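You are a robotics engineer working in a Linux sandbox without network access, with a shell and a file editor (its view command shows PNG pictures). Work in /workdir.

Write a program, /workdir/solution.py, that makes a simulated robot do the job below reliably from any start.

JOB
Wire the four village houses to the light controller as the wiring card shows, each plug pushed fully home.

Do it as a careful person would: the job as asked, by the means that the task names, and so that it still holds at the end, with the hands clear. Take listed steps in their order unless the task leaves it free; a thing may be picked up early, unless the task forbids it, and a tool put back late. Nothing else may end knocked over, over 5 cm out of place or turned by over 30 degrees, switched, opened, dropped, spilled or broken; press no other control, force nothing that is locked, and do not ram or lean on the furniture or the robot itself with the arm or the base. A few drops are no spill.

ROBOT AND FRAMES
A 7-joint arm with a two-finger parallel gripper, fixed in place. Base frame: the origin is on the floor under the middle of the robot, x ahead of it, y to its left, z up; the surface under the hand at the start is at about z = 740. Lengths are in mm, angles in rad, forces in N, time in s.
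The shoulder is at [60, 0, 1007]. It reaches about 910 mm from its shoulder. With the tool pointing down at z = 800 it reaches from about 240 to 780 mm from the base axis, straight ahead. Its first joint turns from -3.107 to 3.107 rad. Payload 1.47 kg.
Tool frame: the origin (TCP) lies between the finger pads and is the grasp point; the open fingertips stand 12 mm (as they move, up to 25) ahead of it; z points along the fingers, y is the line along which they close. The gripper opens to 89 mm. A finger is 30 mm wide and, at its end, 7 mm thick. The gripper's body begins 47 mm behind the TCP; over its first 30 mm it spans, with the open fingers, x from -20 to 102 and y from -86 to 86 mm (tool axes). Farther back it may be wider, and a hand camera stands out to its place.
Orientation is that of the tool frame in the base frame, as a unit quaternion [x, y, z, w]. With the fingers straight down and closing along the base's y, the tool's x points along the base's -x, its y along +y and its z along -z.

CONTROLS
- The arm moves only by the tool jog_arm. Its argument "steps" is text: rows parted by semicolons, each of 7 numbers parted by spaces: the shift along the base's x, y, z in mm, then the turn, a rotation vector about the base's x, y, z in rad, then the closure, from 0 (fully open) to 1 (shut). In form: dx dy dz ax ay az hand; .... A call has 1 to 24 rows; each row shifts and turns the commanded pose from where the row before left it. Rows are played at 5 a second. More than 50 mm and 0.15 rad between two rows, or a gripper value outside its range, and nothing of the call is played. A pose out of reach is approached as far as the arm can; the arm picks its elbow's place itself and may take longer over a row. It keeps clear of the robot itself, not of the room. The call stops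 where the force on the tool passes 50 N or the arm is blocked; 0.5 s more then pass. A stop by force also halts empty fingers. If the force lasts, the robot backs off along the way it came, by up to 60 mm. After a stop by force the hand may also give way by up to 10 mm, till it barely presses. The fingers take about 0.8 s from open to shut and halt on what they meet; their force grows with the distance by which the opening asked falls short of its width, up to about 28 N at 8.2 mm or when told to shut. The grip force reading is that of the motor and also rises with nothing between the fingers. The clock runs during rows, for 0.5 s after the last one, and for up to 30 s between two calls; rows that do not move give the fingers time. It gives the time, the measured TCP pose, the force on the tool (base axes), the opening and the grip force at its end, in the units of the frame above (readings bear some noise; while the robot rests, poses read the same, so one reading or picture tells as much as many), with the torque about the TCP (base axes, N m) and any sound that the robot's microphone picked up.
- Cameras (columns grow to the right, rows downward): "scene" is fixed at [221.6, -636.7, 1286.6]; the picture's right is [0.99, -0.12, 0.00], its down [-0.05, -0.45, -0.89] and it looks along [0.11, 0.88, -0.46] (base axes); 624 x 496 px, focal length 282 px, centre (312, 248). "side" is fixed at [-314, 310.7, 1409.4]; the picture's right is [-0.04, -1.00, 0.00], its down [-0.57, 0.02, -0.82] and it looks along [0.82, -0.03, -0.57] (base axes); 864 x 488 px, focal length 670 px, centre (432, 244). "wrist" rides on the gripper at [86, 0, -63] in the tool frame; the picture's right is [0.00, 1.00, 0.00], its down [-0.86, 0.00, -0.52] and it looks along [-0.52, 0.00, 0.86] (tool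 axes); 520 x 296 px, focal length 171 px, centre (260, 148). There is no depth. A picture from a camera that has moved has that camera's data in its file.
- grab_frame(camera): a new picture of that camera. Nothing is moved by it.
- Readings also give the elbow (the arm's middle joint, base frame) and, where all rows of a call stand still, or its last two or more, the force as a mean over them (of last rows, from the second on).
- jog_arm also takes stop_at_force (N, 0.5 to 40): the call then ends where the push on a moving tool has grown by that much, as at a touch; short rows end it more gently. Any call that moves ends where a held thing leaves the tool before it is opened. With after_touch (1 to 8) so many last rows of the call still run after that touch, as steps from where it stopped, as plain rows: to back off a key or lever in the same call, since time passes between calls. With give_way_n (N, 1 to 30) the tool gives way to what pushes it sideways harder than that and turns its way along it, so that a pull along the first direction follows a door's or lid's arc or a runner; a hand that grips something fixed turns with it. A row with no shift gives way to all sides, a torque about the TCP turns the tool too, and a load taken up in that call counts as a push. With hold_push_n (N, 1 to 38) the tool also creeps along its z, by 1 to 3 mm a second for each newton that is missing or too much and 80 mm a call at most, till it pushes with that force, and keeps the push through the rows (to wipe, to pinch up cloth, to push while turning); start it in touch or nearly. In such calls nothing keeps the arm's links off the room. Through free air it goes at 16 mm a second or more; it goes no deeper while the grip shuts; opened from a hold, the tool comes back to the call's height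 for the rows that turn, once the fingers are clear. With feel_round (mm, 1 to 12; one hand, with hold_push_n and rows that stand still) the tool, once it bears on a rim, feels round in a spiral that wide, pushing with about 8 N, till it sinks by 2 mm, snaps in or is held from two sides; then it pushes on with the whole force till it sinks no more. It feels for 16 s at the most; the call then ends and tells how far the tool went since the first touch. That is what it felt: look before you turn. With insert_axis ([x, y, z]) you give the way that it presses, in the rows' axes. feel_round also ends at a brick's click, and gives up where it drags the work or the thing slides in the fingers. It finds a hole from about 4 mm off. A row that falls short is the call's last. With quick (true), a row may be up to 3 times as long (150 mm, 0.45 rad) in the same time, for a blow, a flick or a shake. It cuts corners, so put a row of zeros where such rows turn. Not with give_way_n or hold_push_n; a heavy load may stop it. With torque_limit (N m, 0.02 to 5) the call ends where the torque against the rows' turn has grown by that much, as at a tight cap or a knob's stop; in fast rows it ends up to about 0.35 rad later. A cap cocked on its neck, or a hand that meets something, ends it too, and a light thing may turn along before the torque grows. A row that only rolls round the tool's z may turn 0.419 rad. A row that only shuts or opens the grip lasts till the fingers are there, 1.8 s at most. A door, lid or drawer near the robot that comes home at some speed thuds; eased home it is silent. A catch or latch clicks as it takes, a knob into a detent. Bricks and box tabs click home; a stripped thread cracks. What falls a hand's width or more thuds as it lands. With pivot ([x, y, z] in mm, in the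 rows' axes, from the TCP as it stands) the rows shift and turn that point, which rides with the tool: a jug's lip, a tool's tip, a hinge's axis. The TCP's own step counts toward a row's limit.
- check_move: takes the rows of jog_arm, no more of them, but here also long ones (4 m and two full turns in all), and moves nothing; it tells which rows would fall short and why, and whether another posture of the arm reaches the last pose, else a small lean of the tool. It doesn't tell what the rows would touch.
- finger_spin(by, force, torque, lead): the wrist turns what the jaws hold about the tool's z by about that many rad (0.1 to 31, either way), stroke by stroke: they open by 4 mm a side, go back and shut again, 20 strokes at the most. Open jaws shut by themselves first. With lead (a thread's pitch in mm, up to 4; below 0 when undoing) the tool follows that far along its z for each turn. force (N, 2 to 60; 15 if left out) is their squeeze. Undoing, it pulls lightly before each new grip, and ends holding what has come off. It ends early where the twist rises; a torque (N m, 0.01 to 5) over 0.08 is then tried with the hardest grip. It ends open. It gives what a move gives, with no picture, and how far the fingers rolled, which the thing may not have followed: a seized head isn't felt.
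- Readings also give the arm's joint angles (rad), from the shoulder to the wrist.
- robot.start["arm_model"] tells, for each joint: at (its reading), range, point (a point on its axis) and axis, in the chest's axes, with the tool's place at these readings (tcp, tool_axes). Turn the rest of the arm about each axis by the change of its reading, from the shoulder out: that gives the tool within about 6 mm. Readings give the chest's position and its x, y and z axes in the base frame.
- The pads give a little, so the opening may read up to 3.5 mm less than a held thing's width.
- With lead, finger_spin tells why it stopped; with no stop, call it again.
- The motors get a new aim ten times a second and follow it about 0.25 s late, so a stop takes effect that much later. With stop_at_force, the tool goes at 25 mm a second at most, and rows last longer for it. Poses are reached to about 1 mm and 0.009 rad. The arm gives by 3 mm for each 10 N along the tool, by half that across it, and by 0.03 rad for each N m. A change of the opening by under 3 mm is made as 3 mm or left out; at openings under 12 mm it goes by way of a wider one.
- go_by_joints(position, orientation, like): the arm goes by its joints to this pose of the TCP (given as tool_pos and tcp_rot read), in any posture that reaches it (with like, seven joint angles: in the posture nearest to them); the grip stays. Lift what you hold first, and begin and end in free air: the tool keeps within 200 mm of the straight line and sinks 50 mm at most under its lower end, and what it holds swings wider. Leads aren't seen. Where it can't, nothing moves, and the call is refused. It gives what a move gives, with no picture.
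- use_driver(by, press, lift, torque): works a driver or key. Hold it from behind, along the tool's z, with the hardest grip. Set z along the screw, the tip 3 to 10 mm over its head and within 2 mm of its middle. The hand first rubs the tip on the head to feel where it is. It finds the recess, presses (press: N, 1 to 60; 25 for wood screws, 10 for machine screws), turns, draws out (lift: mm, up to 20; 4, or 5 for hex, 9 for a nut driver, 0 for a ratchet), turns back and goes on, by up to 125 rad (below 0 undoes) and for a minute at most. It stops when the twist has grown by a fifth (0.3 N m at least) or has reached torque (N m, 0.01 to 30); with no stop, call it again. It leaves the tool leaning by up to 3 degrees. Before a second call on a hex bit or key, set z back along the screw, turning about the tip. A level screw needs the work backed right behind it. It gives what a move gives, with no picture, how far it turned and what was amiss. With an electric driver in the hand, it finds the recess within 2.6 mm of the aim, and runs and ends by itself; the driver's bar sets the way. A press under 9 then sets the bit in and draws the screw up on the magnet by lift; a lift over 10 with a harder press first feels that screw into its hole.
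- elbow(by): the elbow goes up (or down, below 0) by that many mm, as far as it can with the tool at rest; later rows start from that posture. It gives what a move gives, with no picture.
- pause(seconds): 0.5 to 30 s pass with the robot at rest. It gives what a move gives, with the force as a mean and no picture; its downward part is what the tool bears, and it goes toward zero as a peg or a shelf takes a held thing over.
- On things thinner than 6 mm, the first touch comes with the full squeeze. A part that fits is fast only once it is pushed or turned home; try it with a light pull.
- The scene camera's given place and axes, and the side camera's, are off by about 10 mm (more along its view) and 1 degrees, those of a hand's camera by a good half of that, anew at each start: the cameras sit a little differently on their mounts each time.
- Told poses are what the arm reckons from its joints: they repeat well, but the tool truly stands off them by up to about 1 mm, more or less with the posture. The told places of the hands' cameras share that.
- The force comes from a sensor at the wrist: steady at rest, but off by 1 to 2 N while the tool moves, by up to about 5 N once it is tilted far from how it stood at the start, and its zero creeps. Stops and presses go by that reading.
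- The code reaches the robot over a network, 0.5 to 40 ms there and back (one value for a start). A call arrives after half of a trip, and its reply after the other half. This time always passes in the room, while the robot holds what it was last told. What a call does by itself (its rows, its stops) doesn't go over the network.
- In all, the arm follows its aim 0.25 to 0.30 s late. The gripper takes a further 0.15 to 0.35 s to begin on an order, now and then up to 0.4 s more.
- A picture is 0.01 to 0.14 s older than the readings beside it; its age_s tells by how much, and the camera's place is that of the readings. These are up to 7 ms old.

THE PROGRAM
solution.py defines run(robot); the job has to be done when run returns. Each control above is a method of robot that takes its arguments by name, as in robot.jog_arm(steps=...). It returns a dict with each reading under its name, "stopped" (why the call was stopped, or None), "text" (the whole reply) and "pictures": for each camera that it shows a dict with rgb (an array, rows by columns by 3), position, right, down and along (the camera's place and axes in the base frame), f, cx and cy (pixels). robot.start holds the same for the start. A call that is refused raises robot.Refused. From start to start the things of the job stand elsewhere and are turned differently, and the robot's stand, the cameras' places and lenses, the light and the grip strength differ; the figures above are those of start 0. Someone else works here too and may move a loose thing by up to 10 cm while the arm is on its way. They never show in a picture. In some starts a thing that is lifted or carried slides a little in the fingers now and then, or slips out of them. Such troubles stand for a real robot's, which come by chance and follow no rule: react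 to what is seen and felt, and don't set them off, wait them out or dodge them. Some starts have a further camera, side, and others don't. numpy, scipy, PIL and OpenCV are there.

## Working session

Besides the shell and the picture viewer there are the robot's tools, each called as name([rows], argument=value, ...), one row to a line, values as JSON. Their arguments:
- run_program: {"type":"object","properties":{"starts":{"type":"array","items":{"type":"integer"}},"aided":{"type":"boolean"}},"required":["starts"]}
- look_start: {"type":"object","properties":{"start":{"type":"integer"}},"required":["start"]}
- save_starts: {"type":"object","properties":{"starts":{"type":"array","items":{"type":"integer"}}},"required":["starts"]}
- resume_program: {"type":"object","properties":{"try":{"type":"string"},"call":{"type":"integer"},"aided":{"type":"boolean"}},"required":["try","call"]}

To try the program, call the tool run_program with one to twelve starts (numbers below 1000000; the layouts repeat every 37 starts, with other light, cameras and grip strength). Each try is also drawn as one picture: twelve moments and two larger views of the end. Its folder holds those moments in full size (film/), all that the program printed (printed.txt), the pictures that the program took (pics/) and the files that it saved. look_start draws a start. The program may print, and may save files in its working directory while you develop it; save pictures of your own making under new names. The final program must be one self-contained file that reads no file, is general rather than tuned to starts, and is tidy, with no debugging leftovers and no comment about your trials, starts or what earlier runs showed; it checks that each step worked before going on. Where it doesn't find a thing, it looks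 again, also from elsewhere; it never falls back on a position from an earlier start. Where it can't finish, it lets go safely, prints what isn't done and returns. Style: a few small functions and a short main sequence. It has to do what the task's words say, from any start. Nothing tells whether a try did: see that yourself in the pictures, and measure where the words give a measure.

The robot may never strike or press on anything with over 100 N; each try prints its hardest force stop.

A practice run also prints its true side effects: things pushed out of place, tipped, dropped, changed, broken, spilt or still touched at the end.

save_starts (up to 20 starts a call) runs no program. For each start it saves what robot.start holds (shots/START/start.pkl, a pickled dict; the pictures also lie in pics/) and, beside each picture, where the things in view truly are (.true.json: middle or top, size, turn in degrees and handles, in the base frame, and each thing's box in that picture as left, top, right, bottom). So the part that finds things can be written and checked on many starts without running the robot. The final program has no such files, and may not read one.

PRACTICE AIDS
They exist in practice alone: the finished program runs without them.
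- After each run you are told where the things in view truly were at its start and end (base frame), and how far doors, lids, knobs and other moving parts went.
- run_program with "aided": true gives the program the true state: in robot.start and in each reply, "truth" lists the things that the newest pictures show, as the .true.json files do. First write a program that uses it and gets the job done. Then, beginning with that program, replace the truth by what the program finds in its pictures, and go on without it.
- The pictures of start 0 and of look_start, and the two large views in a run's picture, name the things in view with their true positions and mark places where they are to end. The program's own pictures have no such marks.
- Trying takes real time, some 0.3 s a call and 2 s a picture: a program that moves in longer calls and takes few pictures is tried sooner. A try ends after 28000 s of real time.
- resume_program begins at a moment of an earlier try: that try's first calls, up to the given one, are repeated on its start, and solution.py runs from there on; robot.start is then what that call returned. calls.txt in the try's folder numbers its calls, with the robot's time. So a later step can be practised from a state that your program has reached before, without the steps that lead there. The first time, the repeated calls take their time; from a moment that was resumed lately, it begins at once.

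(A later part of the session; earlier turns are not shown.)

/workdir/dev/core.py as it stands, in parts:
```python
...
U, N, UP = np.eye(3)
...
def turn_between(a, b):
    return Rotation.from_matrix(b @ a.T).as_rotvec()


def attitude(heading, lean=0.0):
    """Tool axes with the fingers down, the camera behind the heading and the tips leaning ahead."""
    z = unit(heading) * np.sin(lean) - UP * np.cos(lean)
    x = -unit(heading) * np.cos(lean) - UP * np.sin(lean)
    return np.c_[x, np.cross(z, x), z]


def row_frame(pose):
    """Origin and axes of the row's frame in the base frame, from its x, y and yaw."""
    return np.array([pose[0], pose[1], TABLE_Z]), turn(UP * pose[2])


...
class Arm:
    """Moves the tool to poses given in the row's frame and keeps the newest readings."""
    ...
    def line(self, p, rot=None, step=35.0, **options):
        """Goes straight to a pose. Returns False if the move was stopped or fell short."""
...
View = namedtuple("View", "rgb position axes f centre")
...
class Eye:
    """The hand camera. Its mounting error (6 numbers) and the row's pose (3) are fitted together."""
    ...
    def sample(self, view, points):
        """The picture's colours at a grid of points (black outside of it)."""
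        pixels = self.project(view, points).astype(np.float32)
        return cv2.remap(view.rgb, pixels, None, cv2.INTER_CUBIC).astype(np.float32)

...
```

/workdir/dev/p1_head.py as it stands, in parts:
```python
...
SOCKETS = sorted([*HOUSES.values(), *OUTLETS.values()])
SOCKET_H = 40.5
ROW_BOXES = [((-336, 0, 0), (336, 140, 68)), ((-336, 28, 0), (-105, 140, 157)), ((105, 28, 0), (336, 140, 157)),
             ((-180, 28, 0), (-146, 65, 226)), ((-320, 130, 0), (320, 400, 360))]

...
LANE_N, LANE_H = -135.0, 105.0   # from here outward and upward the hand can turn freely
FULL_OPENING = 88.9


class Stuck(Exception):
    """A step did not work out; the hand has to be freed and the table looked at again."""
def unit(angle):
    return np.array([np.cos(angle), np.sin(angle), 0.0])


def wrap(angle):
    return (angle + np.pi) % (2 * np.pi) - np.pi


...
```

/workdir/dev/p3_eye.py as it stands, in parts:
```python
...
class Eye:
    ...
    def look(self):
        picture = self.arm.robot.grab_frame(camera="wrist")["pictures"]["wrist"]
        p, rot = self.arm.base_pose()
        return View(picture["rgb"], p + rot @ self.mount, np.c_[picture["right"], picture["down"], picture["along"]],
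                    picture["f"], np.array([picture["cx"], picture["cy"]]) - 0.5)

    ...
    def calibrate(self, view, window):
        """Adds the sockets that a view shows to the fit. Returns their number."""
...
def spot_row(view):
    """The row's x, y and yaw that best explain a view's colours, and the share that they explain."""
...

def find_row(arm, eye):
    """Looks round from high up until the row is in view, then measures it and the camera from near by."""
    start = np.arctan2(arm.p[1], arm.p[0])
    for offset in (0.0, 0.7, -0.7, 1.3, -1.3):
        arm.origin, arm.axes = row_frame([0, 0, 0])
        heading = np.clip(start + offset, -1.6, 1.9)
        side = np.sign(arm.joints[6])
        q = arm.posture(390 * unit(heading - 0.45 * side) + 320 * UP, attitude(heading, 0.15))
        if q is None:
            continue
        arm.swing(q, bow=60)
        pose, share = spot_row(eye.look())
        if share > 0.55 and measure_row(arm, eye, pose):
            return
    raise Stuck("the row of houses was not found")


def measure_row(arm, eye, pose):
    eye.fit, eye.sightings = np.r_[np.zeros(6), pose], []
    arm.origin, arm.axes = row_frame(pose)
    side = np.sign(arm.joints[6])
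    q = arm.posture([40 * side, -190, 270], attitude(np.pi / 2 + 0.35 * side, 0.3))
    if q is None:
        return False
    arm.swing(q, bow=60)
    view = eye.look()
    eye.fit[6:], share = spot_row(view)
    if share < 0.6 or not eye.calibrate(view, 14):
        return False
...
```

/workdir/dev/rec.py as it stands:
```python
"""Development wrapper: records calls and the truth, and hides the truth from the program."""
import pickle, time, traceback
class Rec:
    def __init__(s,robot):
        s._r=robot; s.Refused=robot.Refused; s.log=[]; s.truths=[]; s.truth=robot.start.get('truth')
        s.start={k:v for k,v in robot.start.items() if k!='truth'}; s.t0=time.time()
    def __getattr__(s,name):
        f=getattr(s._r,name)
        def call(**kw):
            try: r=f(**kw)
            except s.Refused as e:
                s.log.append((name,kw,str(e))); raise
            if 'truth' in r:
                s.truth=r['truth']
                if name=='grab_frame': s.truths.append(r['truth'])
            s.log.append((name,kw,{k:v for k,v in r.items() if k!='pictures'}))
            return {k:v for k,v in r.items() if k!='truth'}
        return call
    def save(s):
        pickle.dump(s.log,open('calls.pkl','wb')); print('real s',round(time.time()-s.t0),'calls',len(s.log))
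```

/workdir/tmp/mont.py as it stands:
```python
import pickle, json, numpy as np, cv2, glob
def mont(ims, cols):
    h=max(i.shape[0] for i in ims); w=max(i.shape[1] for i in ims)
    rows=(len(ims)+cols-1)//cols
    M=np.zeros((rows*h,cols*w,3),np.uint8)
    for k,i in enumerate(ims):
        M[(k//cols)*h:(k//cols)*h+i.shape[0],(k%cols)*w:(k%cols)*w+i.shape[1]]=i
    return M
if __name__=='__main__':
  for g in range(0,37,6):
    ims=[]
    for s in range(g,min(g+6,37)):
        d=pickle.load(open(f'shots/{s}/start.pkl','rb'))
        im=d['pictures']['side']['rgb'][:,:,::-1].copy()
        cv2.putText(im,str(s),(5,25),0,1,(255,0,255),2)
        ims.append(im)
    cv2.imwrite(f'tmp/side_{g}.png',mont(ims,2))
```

View /workdir/runs/009_start0/film.png

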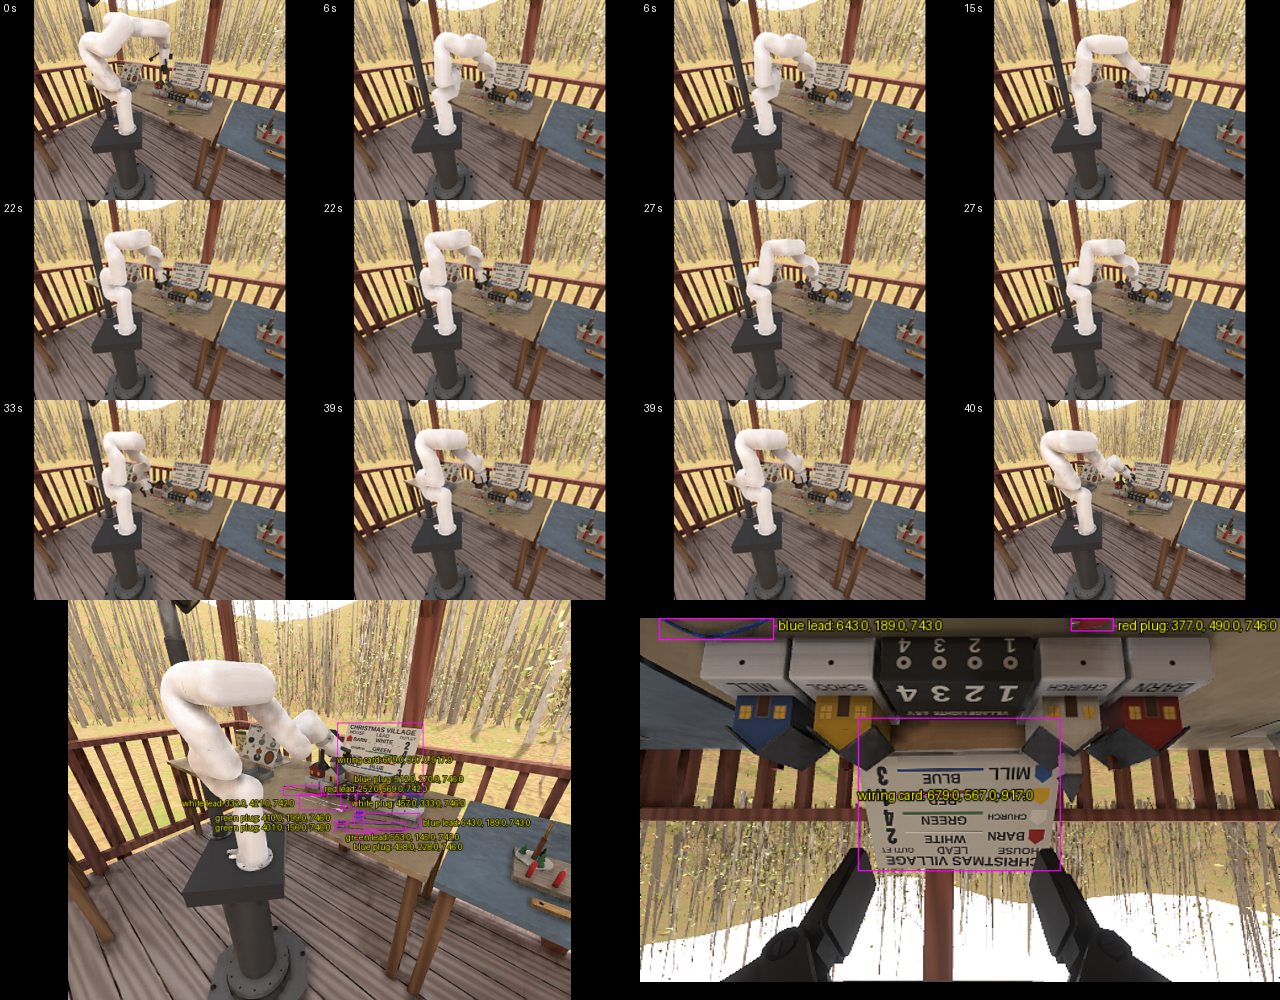

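```bash
cd /workdir && python3 -c "
import pickle
d=pickle.load(open('shots/0/start.pkl','rb'))
print(d['arm_model'])
print(d.keys())
"
cat > dev/x1.py <<'E'
from core import *
np.set_printoptions(precision=2,suppress=True,linewidth=200)
def run(robot):
    arm=Arm(robot)
    arm.origin,arm.axes=row_frame([508.9,396.4,-0.785])
    def say(tag):
        h=np.arctan2(-arm.rot[1,0],-arm.rot[0,0])
        print(tag,'t',arm.reply['t'],'p',arm.p,'hd %.2f'%h,'q',arm.joints,'elb',arm.reply['elbow'],'err %.1f %.3f'%(np.linalg.norm(arm.p-arm.target),np.linalg.norm(turn_between(arm.rot,arm.target_rot))), 'OOR' if 'out of reach' in arm.reply['text'] else '')
    say('start')
    arm.line([0,-135,200],attitude(np.pi/2-0.9,0.09)); say('a')
    arm.line([0,-135,105],attitude(np.pi/2-0.9,0.09)); say('a')
    for h in np.arange(-0.8,0.9,0.15):
        ok=arm.line([0,-135,105],attitude(np.pi/2+h,0.09)); say('turn %.2f %s'%(h,ok))
        if not ok: print(arm.reply['text']); break
    arm.line([0,-135,105],attitude(np.pi/2,0.09)); say('back')
    for u in (69,163,278,163,69,0,-69,-163,-278):
        ok=arm.line([u,-135,105],attitude(np.pi/2,0.09)); say('u %d %s'%(u,ok))
        if ok:
            arm.line([u,-70,80]); say('    in'); arm.line([u,-70,80]); say('    stay'); arm.line([u,-135,105])
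E
cat > solution.py <<'E'
import sys; sys.path.insert(0,'/workdir/dev')
from rec import Rec
import x1 as core
def run(robot):
    r=Rec(robot)
    try: core.run(r)
    finally: r.save()
E
```

```text
{'at': [0.94754, -0.50964, -0.28641, 2.09265, -0.13823, 1.54147, -2.44224], 'range': [[-3.05433, 3.05433], [-2.02458, 2.05949], [-3.05433, 3.05433], [-0.05236, 3.15905], [-3.05433, 3.05433], [-1.65806, 3.10669], [-3.05433, 3.05433]], 'point': [[60.0, 0.0, 0.0], [60.0, 0.0, 0.0], [-23.4, -116.1, 255.8], [14.3, -89.0, 280.3], [284.7, 124.8, 347.0], [284.7, 124.8, 347.0], [342.9, 173.7, 250.0]], 'axis': [[0.0, 0.0, 1.0], [-0.812, 0.5837, 0.0], [-0.2847, -0.3961, 0.8729], [-0.6349, 0.7602, 0.1379], [0.7645, 0.6439, -0.0294], [-0.6442, 0.7649, 0.0001], [-0.0001, 0.0, -1.0]], 'slides': [False, False, False, False, False, False, False], 'tcp': [342.8, 173.8, 100.2], 'tool_axes': [[-1.0, -0.0006, 0.0001], [-0.0006, 1.0, 0.0], [-0.0001, 0.0, -1.0]]}
dict_keys(['stopped', 'text', 't', 'tool_pos', 'tcp_rot', 'ft_force', 'moment', 'grip_width', 'grasp_force', 'joint angles', 'elbow', 'chest position', 'chest axes', 'pictures', 'arm_model'])
```

run_program(starts=[0], aided=true)

```text
start 0: the program ran to its end; ended at 53 s after 51 calls; force stops 0; side effects: none; picture: runs/010_start0/film.png
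truly, at the start (base frame, mm): white lead middle [332.0, 421.0, 742.0]; white plug middle [427.0, 300.0, 746.0], turned 46.0 degrees; white plug middle [457.0, 333.0, 746.0], turned 46.0 degrees; green lead middle [553.0, 145.0, 742.0]; green plug middle [401.0, 156.0, 746.0], turned 78.0 degrees; green plug middle [410.0, 199.0, 746.0], turned 78.0 degrees; red lead middle [252.0, 569.0, 742.0]; red plug middle [374.0, 475.0, 746.0], turned 49.0 degrees; red plug middle [377.0, 490.0, 746.0], turned 57.0 degrees; blue lead middle [643.0, 189.0, 743.0]; blue plug middle [498.0, 228.0, 746.0], turned 71.0 degrees; blue plug middle [512.0, 270.0, 746.0], turned 71.0 degrees
truly, at the end (base frame, mm): white lead middle [332.0, 421.0, 742.0]; white plug middle [427.0, 300.0, 746.0], turned 46.0 degrees; white plug middle [457.0, 333.0, 746.0], turned 46.0 degrees; green lead middle [553.0, 145.0, 742.0]; green plug middle [401.0, 156.0, 746.0], turned 78.0 degrees; green plug middle [410.0, 199.0, 746.0], turned 78.0 degrees; red lead middle [252.0, 569.0, 742.0]; red plug middle [374.0, 475.0, 746.0], turned 49.0 degrees; red plug middle [377.0, 490.0, 746.0], turned 57.0 degrees; blue lead middle [643.0, 189.0, 743.0]; blue plug middle [498.0, 228.0, 746.0], turned 71.0 degrees; blue plug middle [512.0, 270.0, 746.0], turned 71.0 degrees; scrap tray middle [-43.0, 820.0, 760.0], turned -45.0 degrees
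p [ 162.3  -134.56  104.6 ] hd 1.58 q [-0.83  1.62  1.8   2.04 -1.55  1.71 -2.73] elb [295.0, -183.0, 1004.9] err 0.9 0.007 
    in t 32.1 p [162.82 -69.15  79.4 ] hd 1.58 q [-0.63  1.62  1.74  1.8  -1.61  1.66 -2.77] elb [326.9, -132.0, 1001.9] err 1.1 0.011 
    stay t 32.9 p [162.68 -69.43  79.3 ] hd 1.58 q [-0.64  1.62  1.74  1.81 -1.61  1.66 -2.77] elb [326.1, -133.0, 1001.0] err 1.0 0.009 
u 69 True t 35.1 p [  68.68 -134.94  104.9 ] hd 1.58 q [-0.73  1.61  1.8   2.15 -1.53  1.71 -2.51] elb [313.1, -157.0, 1007.9] err 0.3 0.007 
    in t 36.0 p [ 69.27 -69.47  79.3 ] hd 1.58 q [-0.54  1.61  1.73  1.92 -1.59  1.66 -2.57] elb [338.1, -107.2, 1004.0] err 0.9 0.011 
    stay t 36.8 p [ 68.56 -69.75  79.6 ] hd 1.58 q [-0.55  1.61  1.73  1.92 -1.59  1.66 -2.56] elb [337.0, -108.1, 1003.9] err 0.6 0.009 
u 0 True t 38.8 p [  -0.27 -135.41  105.2 ] hd 1.58 q [-0.61  1.59  1.79  2.19 -1.52  1.7  -2.35] elb [330.0, -126.0, 1013.1] err 0.5 0.007 
    in t 39.8 p [ -0.66 -69.23  79.5 ] hd 1.58 q [-0.44  1.59  1.72  1.96 -1.59  1.65 -2.42] elb [346.7, -77.0, 1007.9] err 1.1 0.012 
    stay t 40.5 p [ -0.45 -69.72  79.7 ] hd 1.58 q [-0.44  1.59  1.72  1.96 -1.59  1.65 -2.42] elb [347.2, -77.9, 1008.2] err 0.6 0.008 
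u -69 True t 42.4 p [ -69.7  -135.24  104.8 ] hd 1.58 q [-0.46  1.57  1.78  2.19 -1.51  1.69 -2.2 ] elb [344.9, -83.8, 1020.2] err 0.8 0.009 
    in t 43.4 p [-70.1  -69.76  78.9 ] hd 1.58 q [-0.3   1.57  1.71  1.96 -1.58  1.64 -2.28] elb [355.0, -39.0, 1013.9] err 1.6 0.013 
    stay t 44.1 p [-69.89 -70.12  79.3 ] hd 1.58 q [-0.31  1.57  1.71  1.97 -1.58  1.64 -2.28] elb [355.1, -40.0, 1014.0] err 1.1 0.009 
u -163 True t 46.2 p [-163.25 -134.43  105.1 ] hd 1.58 q [-0.22  1.52  1.76  2.13 -1.5   1.67 -2.01] elb [356.0, -12.7, 1030.0] err 0.6 0.009 
    in t 47.3 p [-163.3   -69.59   79.6 ] hd 1.58 q [-0.09  1.54  1.69  1.9  -1.57  1.63 -2.12] elb [356.0, 25.0, 1020.8] err 0.6 0.011 
    stay t 48.0 p [-163.23  -69.8    79.9 ] hd 1.58 q [-0.09  1.54  1.69  1.91 -1.57  1.63 -2.12] elb [356.0, 25.0, 1020.8] err 0.3 0.010 
u -278 True t 50.3 p [-278.37 -134.38  104.2 ] hd 1.58 q [ 0.11  1.48  1.73  1.97 -1.51  1.66 -1.85] elb [343.1, 85.0, 1041.1] err 1.1 0.009 
    in t 51.3 p [-277.71  -69.68   79.9 ] hd 1.58 q [ 0.21  1.51  1.66  1.74 -1.57  1.61 -1.98] elb [334.0, 112.8, 1030.0] err 0.4 0.013 
    stay t 52.0 p [-277.64  -69.75   79.9 ] hd 1.58 q [ 0.21  1.51  1.66  1.74 -1.57  1.61 -1.98] elb [335.1, 113.1, 1030.0] err 0.5 0.009 
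real s 34 calls 51
```

```bash
cd /workdir && head -30 runs/010_start0/printed.txt
```

```text
start t 0.0 p [  40.12 -274.87  367.2 ] hd 0.79 q [ 0.95 -0.51 -0.29  2.09 -0.14  1.54 -2.44] elb [14.0, -89.0, 1287.0] err 0.0 0.000 
a t 2.1 p [   0.02 -134.28  199.7 ] hd 0.67 q [ 0.98 -0.03 -0.24  2.17 -0.09  0.94 -2.24] elb [94.0, 28.0, 1300.8] err 0.8 0.003 
a t 3.3 p [   0.09 -135.06  104.2 ] hd 0.67 q [ 0.95  0.13 -0.23  2.29 -0.06  0.67 -2.25] elb [121.1, 65.1, 1291.0] err 0.8 0.004 
turn -0.80 True t 4.0 p [   0.3  -134.99  104.7 ] hd 0.77 q [ 0.94  0.12 -0.21  2.3  -0.05  0.66 -2.36] elb [121.2, 64.0, 1291.0] err 0.4 0.002 
turn -0.65 True t 5.0 p [  -0.76 -135.06  104.5 ] hd 0.92 q [ 0.92  0.12 -0.2   2.31 -0.04  0.65 -2.52] elb [121.1, 61.9, 1292.0] err 0.9 0.003 
turn -0.50 True t 5.9 p [  -0.34 -135.06  105.3 ] hd 1.07 q [ 0.9   0.12 -0.18  2.31 -0.03  0.64 -2.69] elb [120.0, 60.9, 1292.0] err 0.5 0.003 
turn -0.35 True t 6.8 p [  -0.62 -134.63  105.2 ] hd 1.22 q [ 0.88  0.11 -0.16  2.31 -0.01  0.63 -2.85] elb [121.0, 60.1, 1291.9] err 0.7 0.002 
turn -0.20 True t 7.8 p [   0.02 -134.7   104.8 ] hd 1.37 q [ 0.86  0.11 -0.15  2.32  0.01  0.63 -3.02] elb [121.0, 59.0, 1292.2] err 0.4 0.003 
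turn -0.05 True t 8.8 p [  -0.12 -135.41  104.6 ] hd 1.52 q [-0.02  0.15  0.73  2.32 -0.17  0.63 -3.04] elb [142.9, 32.9, 1290.7] err 0.6 0.007 
turn 0.10 True t 9.8 p [  -0.34 -134.35  105.1 ] hd 1.67 q [-0.44  0.27  1.15  2.31 -0.38  0.67 -3.05] elb [170.2, 1.0, 1283.1] err 0.7 0.004 
turn 0.25 True t 10.7 p [  -0.55 -134.85  105.3 ] hd 1.82 q [-0.59  0.43  1.32  2.29 -0.59  0.74 -3.05] elb [198.8, -32.9, 1267.8] err 0.6 0.003 
turn 0.40 True t 11.6 p [  -0.34 -134.77  104.7 ] hd 1.97 q [-0.67  0.64  1.42  2.25 -0.82  0.87 -3.06] elb [234.9, -72.0, 1236.9] err 0.5 0.004 
turn 0.55 True t 12.6 p [  -0.41 -134.85  105.2 ] hd 2.12 q [-0.69  0.96  1.54  2.21 -1.08  1.11 -3.06] elb [279.0, -113.8, 1173.9] err 0.5 0.003 
turn 0.70 True t 14.4 p [   1.15 -136.26  102.9 ] hd 2.25 q [-0.62  1.64  1.8   2.17 -1.5   1.71 -3.06] elb [328.0, -129.0, 1000.0] err 2.7 0.019 
turn 0.85 False t 15.2 p [   0.86 -136.26  102.9 ] hd 2.25 q [-0.62  1.64  1.8   2.17 -1.5   1.71 -3.06] elb [328.0, -129.0, 1000.0] err 0.0 0.000 OOR
t: 15.2
tool_pos: [413.2, 299.4, 842.9]
tcp_rot: [-0.669, 0.742, 0.03, 0.032]
ft_force: [-0.1, -0.5, -0.4]
moment: [0.08, -0.01, 0.0]
grip_width: 88.9
grasp_force: 0.0
joint angles: [-0.621, 1.635, 1.799, 2.175, -1.497, 1.709, -3.056]
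elbow: [328.0, -129.0, 1000.0]
out of reach, approached as far as the arm can: row 1 (row 1: joint 7 at its end (1 is at the shoulder); short by 2.0 mm and 0.087 rad)
joints allow a turn about the tool's z of: [6.109, 0.0]
chest position: [-0.0, -0.0, 1006.9]
chest axes: [[1.0, 0.0, 0.0], [0.0, 1.0, 0.0], [0.0, 0.0, 1.0]]
back t 16.9 p [  -0.41 -134.99  104.9 ] hd 1.57 q [-0.61  1.59  1.79  2.19 -1.52  1.7  -2.35] elb [330.0, -126.2, 1010.9] err 0.4 0.006 
u 69 True t 17.9 p [  68.32 -134.87  104.8 ] hd 1.58 q [-0.73  1.61  1.8   2.15 -1.53  1.71 -2.52] elb [313.1, -157.0, 1006.1] err 0.7 0.012 
```

```bash
cd /workdir && cat > tmp/v1.py <<'E'
import sys,pickle; sys.path.insert(0,'/workdir/dev'); sys.path.insert(0,'/workdir/tmp')
from core import *
from mont import mont
d=pickle.load(open('runs/009_start0/data.pkl','rb'))
ims=[View(*v).rgb[:,:,::-1] for v in d['views']]+[View(*d['card']).rgb[:,:,::-1]]
cv2.imwrite('tmp/a.png',cv2.resize(mont(ims,2),None,fx=1.4,fy=1.4,interpolation=cv2.INTER_CUBIC))
eye=Eye.__new__(Eye); eye.fit=d['fit']
us=np.arange(-450,450,1.0); ns=np.arange(30,-400,-1.0)
pts=us[None,:,None]*U+ns[:,None,None]*N+6*UP
ims=[eye.sample(View(*v),pts).clip(0,255).astype(np.uint8)[:,:,::-1] for v in d['views']]
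cv2.imwrite('tmp/b.png',mont(ims,2))
E
python3 tmp/v1.py
```

```text
(no output)
```

View /workdir/tmp/a.png

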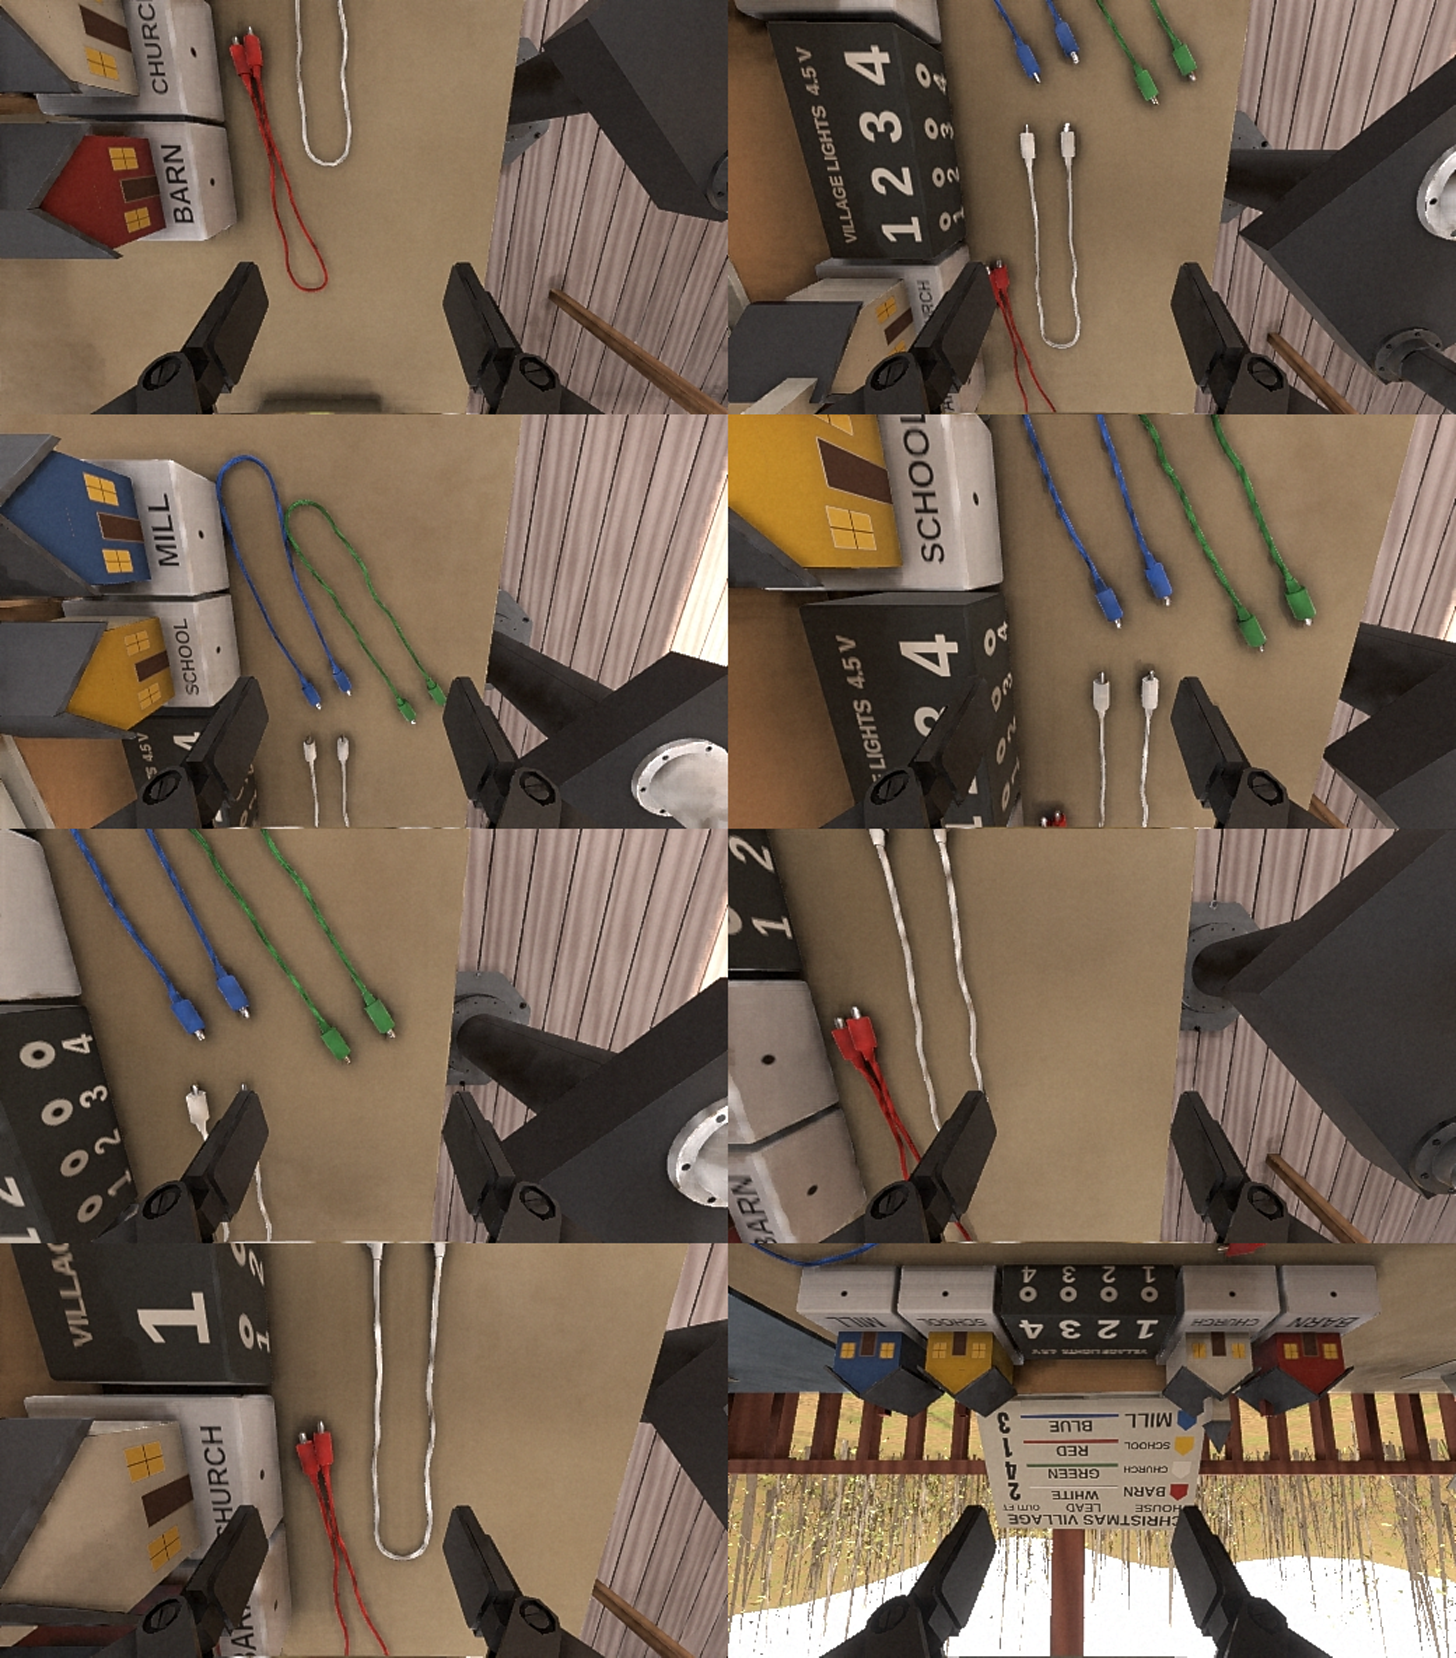

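View /workdir/tmp/b.png

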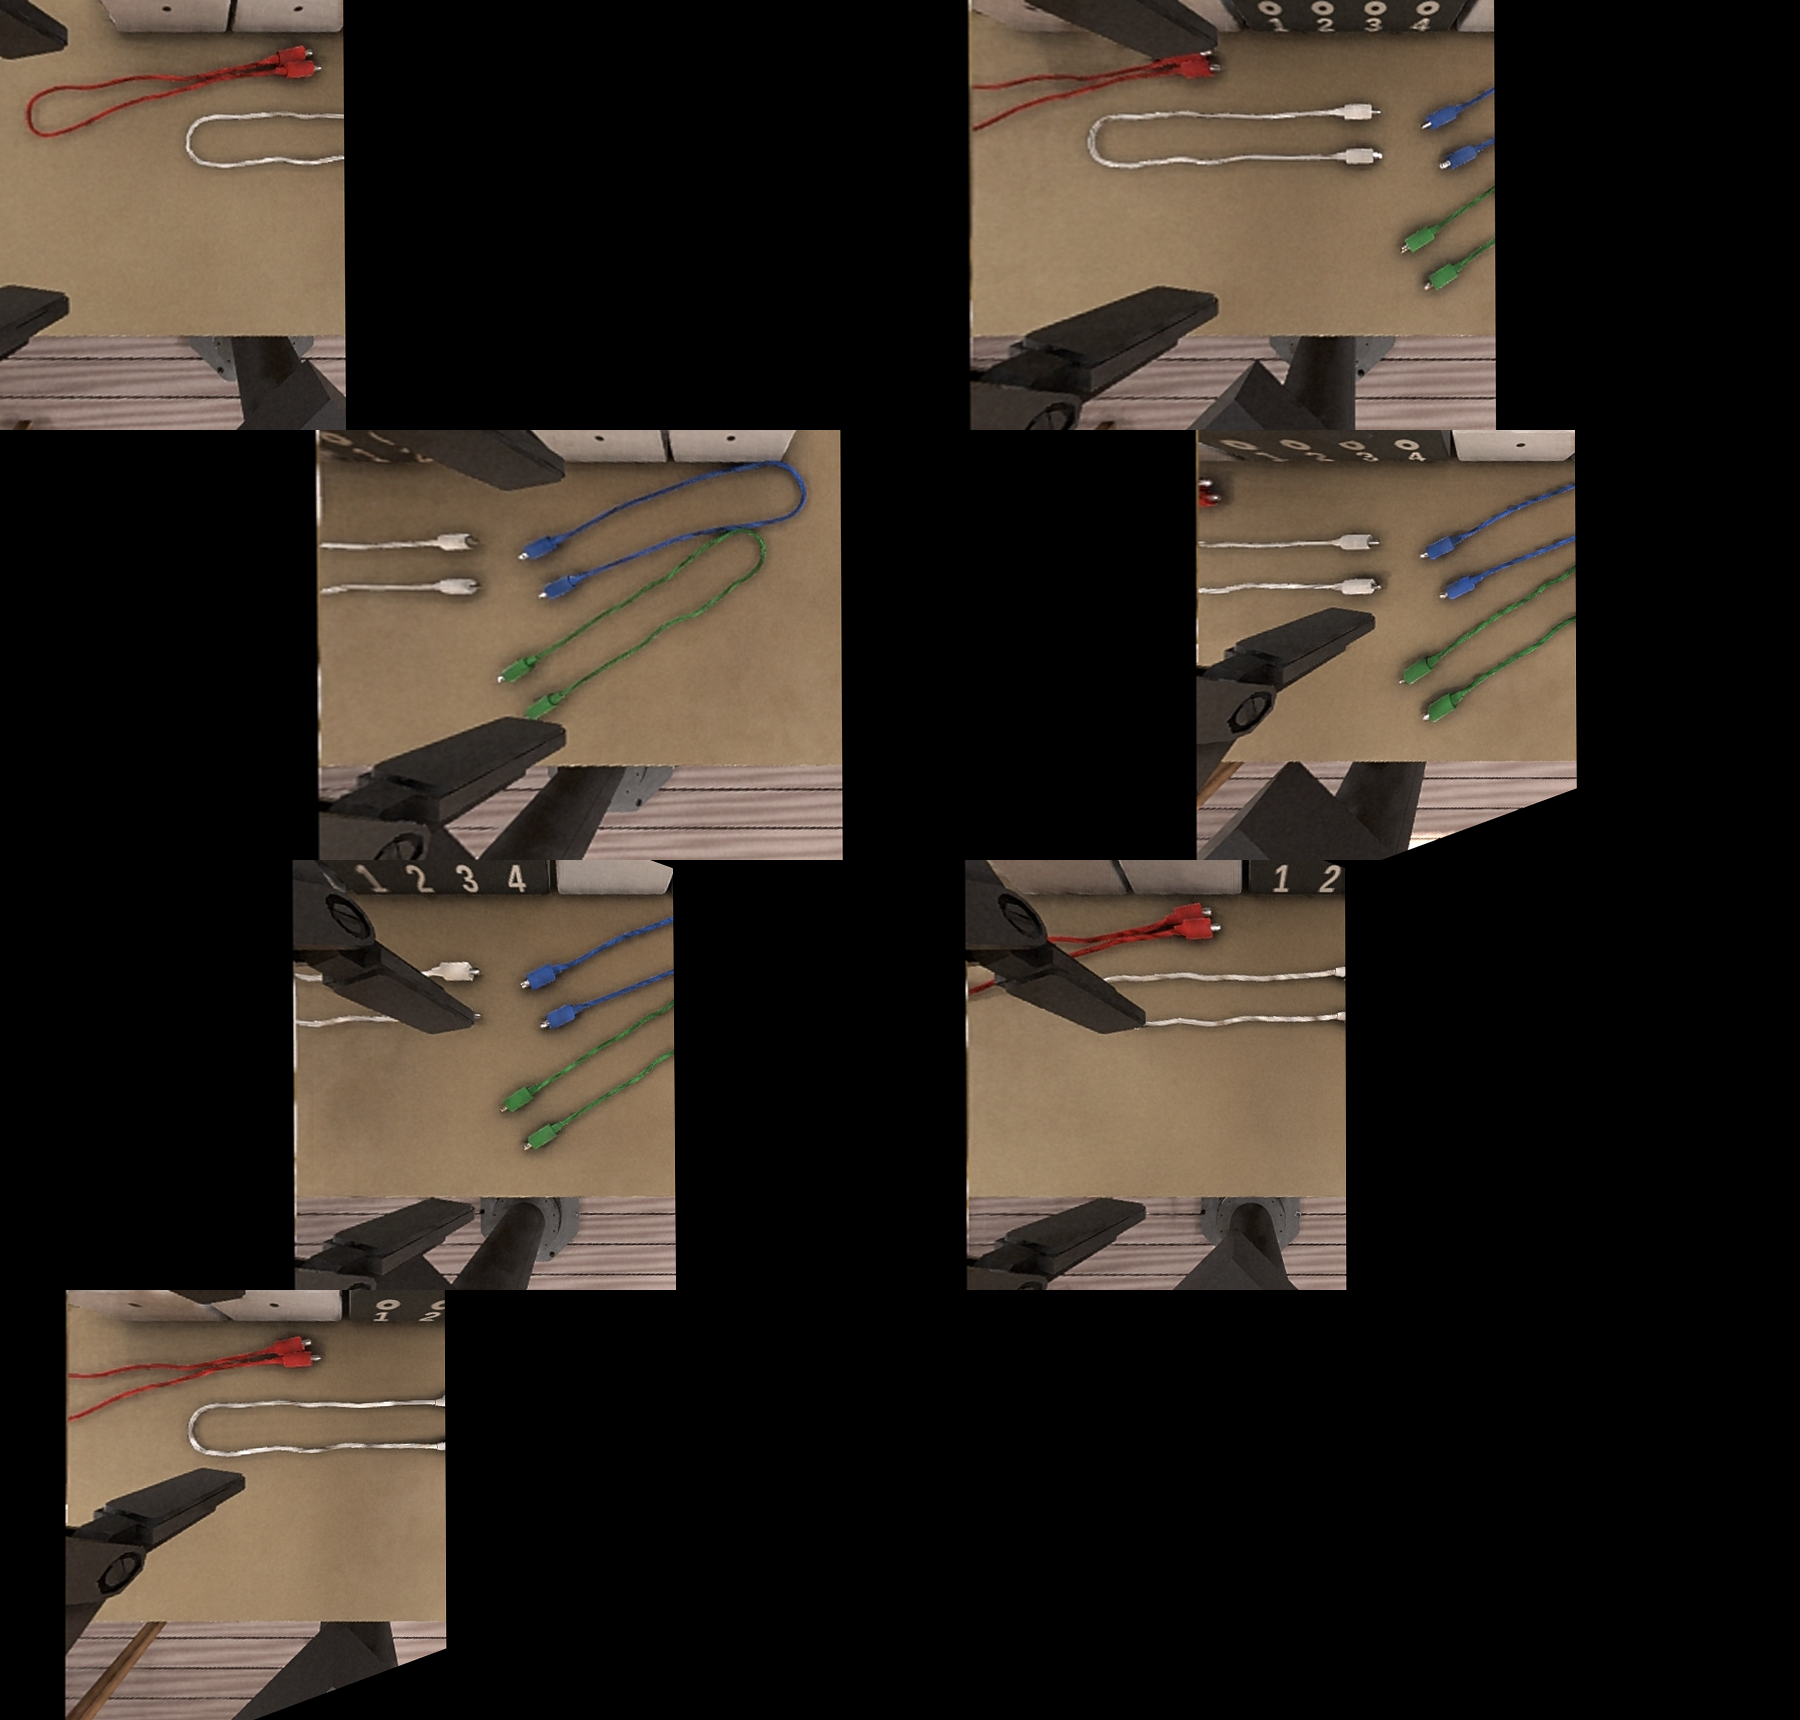

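```bash
cd /workdir && mkdir -p old && cp dev/p2_arm.py old/p2_arm_ik.py && cp dev/p3_eye.py old/p3_eye_v1.py && cat > dev/p2_arm.py <<'E'

# ---------------------------------------------------------------- moving the arm

class Arm:
    """Moves the tool to poses given in the row's frame and keeps the newest readings."""

    def __init__(self, robot):
        self.robot, self.reply = robot, robot.start
        self.origin, self.axes = row_frame([0, 0, 0])
        self.aim, self.opening = self.base_pose(), FULL_OPENING

    def base_pose(self):
        return np.array(self.reply["tool_pos"]), Rotation.from_quat(self.reply["tcp_rot"]).as_matrix()

    p = property(lambda self: (self.base_pose()[0] - self.origin) @ self.axes)
    rot = property(lambda self: self.axes.T @ self.base_pose()[1])
    target = property(lambda self: (self.aim[0] - self.origin) @ self.axes)
    heading = property(lambda self: angle_of(self.axes.T @ self.aim[1][:, 1]) - np.pi / 2)
    lean = property(lambda self: np.arctan2(-self.aim[1][2, 0], -self.aim[1][2, 2]))
    force = property(lambda self: np.array(self.reply["ft_force"]) @ self.axes)
    width = property(lambda self: self.reply["grip_width"])

    def winding(self, p, heading):
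        """The last joint's angle for a pose with the elbow up, not wrapped."""
        return angle_of(p - (SHOULDER - self.origin) @ self.axes) - heading - np.pi

    def headings(self, p, heading):
        """The ways to turn to a heading at a place that the last joint allows, the shortest first."""
        now, joint = self.winding(self.target, self.heading), self.reply["joint angles"][6]
        offset = joint + wrap(now - joint) - now
        ways = self.heading + wrap(heading - self.heading) + 2 * np.pi * np.array([0, -1, 1])
        return sorted((way for way in ways if abs(self.winding(p, way) + offset) <= MAX_WINDING),
                      key=lambda way: abs(way - self.heading))

    def jog(self, rows, **options):
        closure = 1 - self.opening / FULL_OPENING
        steps = ";".join(" ".join(f"{value:.5f}" for value in [*row, closure]) for row in rows)
        self.reply = self.robot.jog_arm(steps=steps, **options)

    def grip(self, opening):
        self.opening = opening
        self.jog(np.zeros((3, 6)))

    def line(self, p, heading=None, lean=None, step=45.0, **options):
        """Goes straight to a pose. Returns False if the move was stopped or fell short."""
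        start = np.r_[self.target, self.heading, self.lean]
        goal = np.r_[p, start[3] if heading is None else heading, start[4] if lean is None else lean]
        count = int(max(np.linalg.norm((goal - start)[:3]) / step, np.linalg.norm((goal - start)[3:]) / 0.13)) + 1
        poses = [self.aim] + [(self.origin + self.axes @ pose[:3], self.axes @ attitude(*pose[3:]))
                              for pose in np.linspace(start, goal, count + 1)[1:]]
        rows = [np.r_[b[0] - a[0], turn_between(a[1], b[1]).clip(-0.14, 0.14)] for a, b in zip(poses, poses[1:])]
        for done in range(0, count, 24):
            self.jog(rows[done:done + 24], **options)
            if self.reply["stopped"] or "out of reach" in self.reply["text"]:
                self.aim = self.base_pose()
                return False
        self.aim = poses[-1]
        return True

    def move(self, p, heading=None, lean=None, **options):
        if not self.line(p, heading, lean, **options):
            raise Stuck("a move was stopped: %s" % (self.reply["stopped"] or "out of reach"))

    def settle(self, p, heading, lean, within=0.5):
        """Goes to a pose near by in free air and corrects what the readings show to be off."""
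        for _ in range(4):
            self.move(p, self.heading + wrap(heading - self.heading), lean)
            if np.linalg.norm(self.p - p) < within and np.linalg.norm(turn_between(self.rot, attitude(heading, lean))) < 0.012:
                break
            self.aim = self.base_pose()

    def to_lane(self):
        """Rises, then draws back from the row."""
        if self.target[2] < LANE_H - 1:
            self.move(np.r_[self.target[:2], LANE_H])
        if self.target[1] > LANE_N + 1:
            self.line(lane(self.target))

    def travel(self, p, heading, lean, way=0):
        """Takes the empty hand to a place above the leads, turning only where it is clear of the row."""
        self.to_lane()
        ways = self.headings(p, heading)
        reached = self.line(lane(p), ways[min(way, len(ways) - 1)], lean)
        if np.linalg.norm(lane(p) - p) > 1 and reached:
            reached = self.line(np.r_[p[:2], max(p[2], LANE_H)])
        return reached


def lane(p):
    return np.array([p[0], min(p[1], LANE_N), max(p[2], LANE_H)])
E
python3 - <<'E'
s=open('/workdir/dev/p1_head.py').read()
s=s.replace("FULL_OPENING = 88.9\n","FULL_OPENING = 88.9\nSHOULDER = np.array([60.0, 0.0, 1007.0])\nMAX_WINDING = 3.5    # the last joint's range, with what a swing of the elbow adds\n")
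s=s.replace("def wrap(angle):","def angle_of(vector):\n    return np.arctan2(vector[1], vector[0])\n\n\ndef wrap(angle):")
s=s.replace("SOCKET_H = 40.5\n","SOCKET_H = 40.5\nEDGE_N = -310.0      # the table's front edge\n")
open('/workdir/dev/p1_head.py','w').write(s)
s=open('/workdir/dev/p3_eye.py').read()
i=s.index('def find_row')
s=s[:i]+'''def find_row(arm, eye):
    """Looks round from high up until the row is in view, then measures it and the camera from near by."""
    for heading in (0.7, 0.0, 1.4, -0.6, 2.0):
        arm.origin, arm.axes = row_frame([0, 0, 0])
        arm.line(np.r_[arm.target[:2], max(arm.target[2], 320)])
        p = 390 * unit(heading + 0.3) + 320 * UP
        arm.line(p, arm.headings(p, heading)[0], 0.15)
        pose, share = spot_row(eye.look())
        if share > 0.55 and measure_row(arm, eye, pose):
            return
    raise Stuck("the row of houses was not found")


def measure_row(arm, eye, pose):
    eye.fit, eye.sightings = np.r_[np.zeros(6), pose], []
    arm.origin, arm.axes = row_frame(pose)
    arm.travel(np.array([-40, -190, 270]), np.pi / 2 - 0.3, 0.3)
    view = eye.look()
    eye.fit[6:], share = spot_row(view)
    if share < 0.6 or not eye.calibrate(view, 14):
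        return False
    views = 0
    for u, h, skew in ((0, 150, -0.3), (-130, 110, -0.9), (130, 110, 0.9), (0, 110, 0.3)):
        arm.travel(np.array([u, LANE_N, h]), np.pi / 2 + skew, 0.1)
        arm.line(np.array([u, LANE_N, h]))
        views += eye.calibrate(eye.look(), 9) > 0
    return views >= 3
'''
open('/workdir/dev/p3_eye.py','w').write(s)
E
cat > dev/p9_data.py <<'E'


def view_from(arm, eye, camera, lean=-0.3):
    heading = np.pi if arm.reply["joint angles"][6] > 0 else 0.0
    p = np.asarray(camera, float) - attitude(heading, lean) @ eye.mount
    arm.travel(p, heading, lean)
    return eye.look()

def run(robot):
    arm = Arm(robot); eye = Eye(arm)
    find_row(arm, eye)
    print('fit', np.round(eye.fit * [1,1,1,1e3,1e3,1e3,1,1,57.296], 1).tolist(), [len(s[1]) for s in eye.sightings])
    views = [view_from(arm, eye, [u, -150, 270]) for u in (330, 110, -110, -330)]
    arm.travel(np.array([0, -110, 280.]), np.pi / 2 + 0.25, 0.75)
    card = eye.look()
    import pickle
    pickle.dump(dict(fit=eye.fit, views=[tuple(v) for v in views], card=tuple(card), sight=[(tuple(v),a,b) for v,a,b in eye.sightings], truth=robot.truths), open('data.pkl', 'wb'))
E
cat dev/p1_head.py dev/p2_arm.py dev/p3_eye.py dev/p9_data.py > dev/core.py
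sed -i 's/import x1 as core/import core/' solution.py
```

```text
(no output)
```

run_program(starts=[39,42,48], aided=true)

```text
start 39: the program ran to its end; ended at 39 s after 35 calls; force stops 0; side effects: none; picture: runs/011_start39/film.png
truly, at the start (base frame, mm): white lead middle [175.0, 286.0, 742.0]; white plug middle [295.0, 191.0, 746.0], turned 60.0 degrees; white plug middle [317.0, 228.0, 746.0], turned 60.0 degrees; green lead middle [537.0, 84.0, 742.0]; green plug middle [385.0, 103.0, 746.0], turned 74.0 degrees; green plug middle [397.0, 146.0, 746.0], turned 74.0 degrees; red lead middle [249.0, 351.0, 742.0]; red plug middle [389.0, 291.0, 746.0], turned 75.0 degrees; red plug middle [401.0, 333.0, 746.0], turned 75.0 degrees; blue lead middle [714.0, 45.0, 743.0]; blue plug middle [616.0, 143.0, 746.0], turned 57.0 degrees; blue plug middle [640.0, 180.0, 746.0], turned 57.0 degrees
truly, at the end (base frame, mm): white lead middle [175.0, 286.0, 742.0]; white plug middle [295.0, 191.0, 746.0], turned 60.0 degrees; white plug middle [317.0, 228.0, 746.0], turned 60.0 degrees; green lead middle [537.0, 84.0, 742.0]; green plug middle [385.0, 103.0, 746.0], turned 74.0 degrees; green plug middle [397.0, 146.0, 746.0], turned 74.0 degrees; red lead middle [249.0, 351.0, 742.0]; red plug middle [389.0, 291.0, 746.0], turned 75.0 degrees; red plug middle [401.0, 333.0, 746.0], turned 75.0 degrees; blue lead middle [714.0, 45.0, 743.0]; blue plug middle [616.0, 143.0, 746.0], turned 57.0 degrees; blue plug middle [640.0, 180.0, 746.0], turned 57.0 degrees; wiring card middle [765.0, 413.0, 917.0], turned -48.0 degrees
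fit [-3.5, -6.7, 12.4, 1.1, 3.4, -17.6, 544.6, 290.3, -44.8] [5, 7, 6, 6, 4]
real s 30 calls 35

start 42: the program ran to its end; ended at 48 s after 34 calls; force stops 0; side effects: none; picture: runs/011_start42/film.png
truly, at the start (base frame, mm): white lead middle [414.0, 190.0, 742.0]; white plug middle [334.0, 60.0, 746.0], turned -24.0 degrees; white plug middle [374.0, 43.0, 746.0], turned -24.0 degrees; green lead middle [351.0, -286.0, 742.0]; green plug middle [271.0, -155.0, 746.0], turned 23.0 degrees; green plug middle [312.0, -138.0, 746.0], turned 23.0 degrees; red lead middle [309.0, 49.0, 744.0]; red plug middle [368.0, -89.0, 746.0], turned 30.0 degrees; red plug middle [406.0, -67.0, 746.0], turned 30.0 degrees; blue lead middle [503.0, -357.0, 742.0]; blue plug middle [452.0, -224.0, 746.0], turned 28.0 degrees; blue plug middle [491.0, -203.0, 746.0], turned 28.0 degrees
truly, at the end (base frame, mm): white lead middle [414.0, 190.0, 742.0]; white plug middle [334.0, 60.0, 746.0], turned -24.0 degrees; white plug middle [374.0, 43.0, 746.0], turned -24.0 degrees; green lead middle [351.0, -286.0, 742.0]; green plug middle [271.0, -155.0, 746.0], turned 23.0 degrees; green plug middle [312.0, -138.0, 746.0], turned 23.0 degrees; red lead middle [309.0, 49.0, 744.0]; red plug middle [368.0, -89.0, 746.0], turned 30.0 degrees; red plug middle [406.0, -67.0, 746.0], turned 30.0 degrees; blue lead middle [503.0, -357.0, 742.0]; blue plug middle [452.0, -224.0, 746.0], turned 28.0 degrees; blue plug middle [491.0, -203.0, 746.0], turned 28.0 degrees; wiring card middle [817.0, -72.0, 917.0], turned -92.0 degrees
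fit [6.7, -1.2, 7.0, 8.3, -3.8, -1.0, 539.8, -129.8, -90.2] [5, 5, 6, 6, 5]
real s 36 calls 34

start 48: the program ran to its end; ended at 35 s after 30 calls; force stops 0; side effects: none; picture: runs/011_start48/film.png
truly, at the start (base frame, mm): white lead middle [242.0, 447.0, 743.0]; white plug middle [318.0, 314.0, 746.0], turned 38.0 degrees; white plug middle [343.0, 334.0, 747.0], turned 39.0 degrees; green lead middle [599.0, 51.0, 742.0]; green plug middle [463.0, 123.0, 746.0], turned 54.0 degrees; green plug middle [489.0, 158.0, 746.0], turned 54.0 degrees; red lead middle [355.0, 408.0, 743.0]; red plug middle [495.0, 348.0, 746.0], turned 71.0 degrees; red plug middle [507.0, 390.0, 746.0], turned 74.0 degrees; blue lead middle [641.0, 178.0, 742.0]; blue plug middle [573.0, 315.0, 746.0], turned 18.0 degrees; blue plug middle [615.0, 329.0, 746.0], turned 18.0 degrees
truly, at the end (base frame, mm): white lead middle [242.0, 447.0, 743.0]; white plug middle [318.0, 314.0, 746.0], turned 38.0 degrees; white plug middle [343.0, 334.0, 747.0], turned 39.0 degrees; green lead middle [599.0, 51.0, 742.0]; green plug middle [463.0, 123.0, 746.0], turned 54.0 degrees; green plug middle [489.0, 158.0, 746.0], turned 54.0 degrees; red lead middle [355.0, 408.0, 743.0]; red plug middle [495.0, 348.0, 746.0], turned 71.0 degrees; red plug middle [507.0, 390.0, 746.0], turned 74.0 degrees; blue lead middle [641.0, 178.0, 742.0]; blue plug middle [573.0, 315.0, 746.0], turned 18.0 degrees; blue plug middle [615.0, 329.0, 746.0], turned 18.0 degrees; wiring card middle [771.0, 568.0, 917.0], turned -38.0 degrees
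fit [-3.0, -0.8, 2.3, -7.6, 3.9, -8.7, 579.5, 396.1, -44.9] [5, 6, 6, 6, 5]
real s 27 calls 30
```

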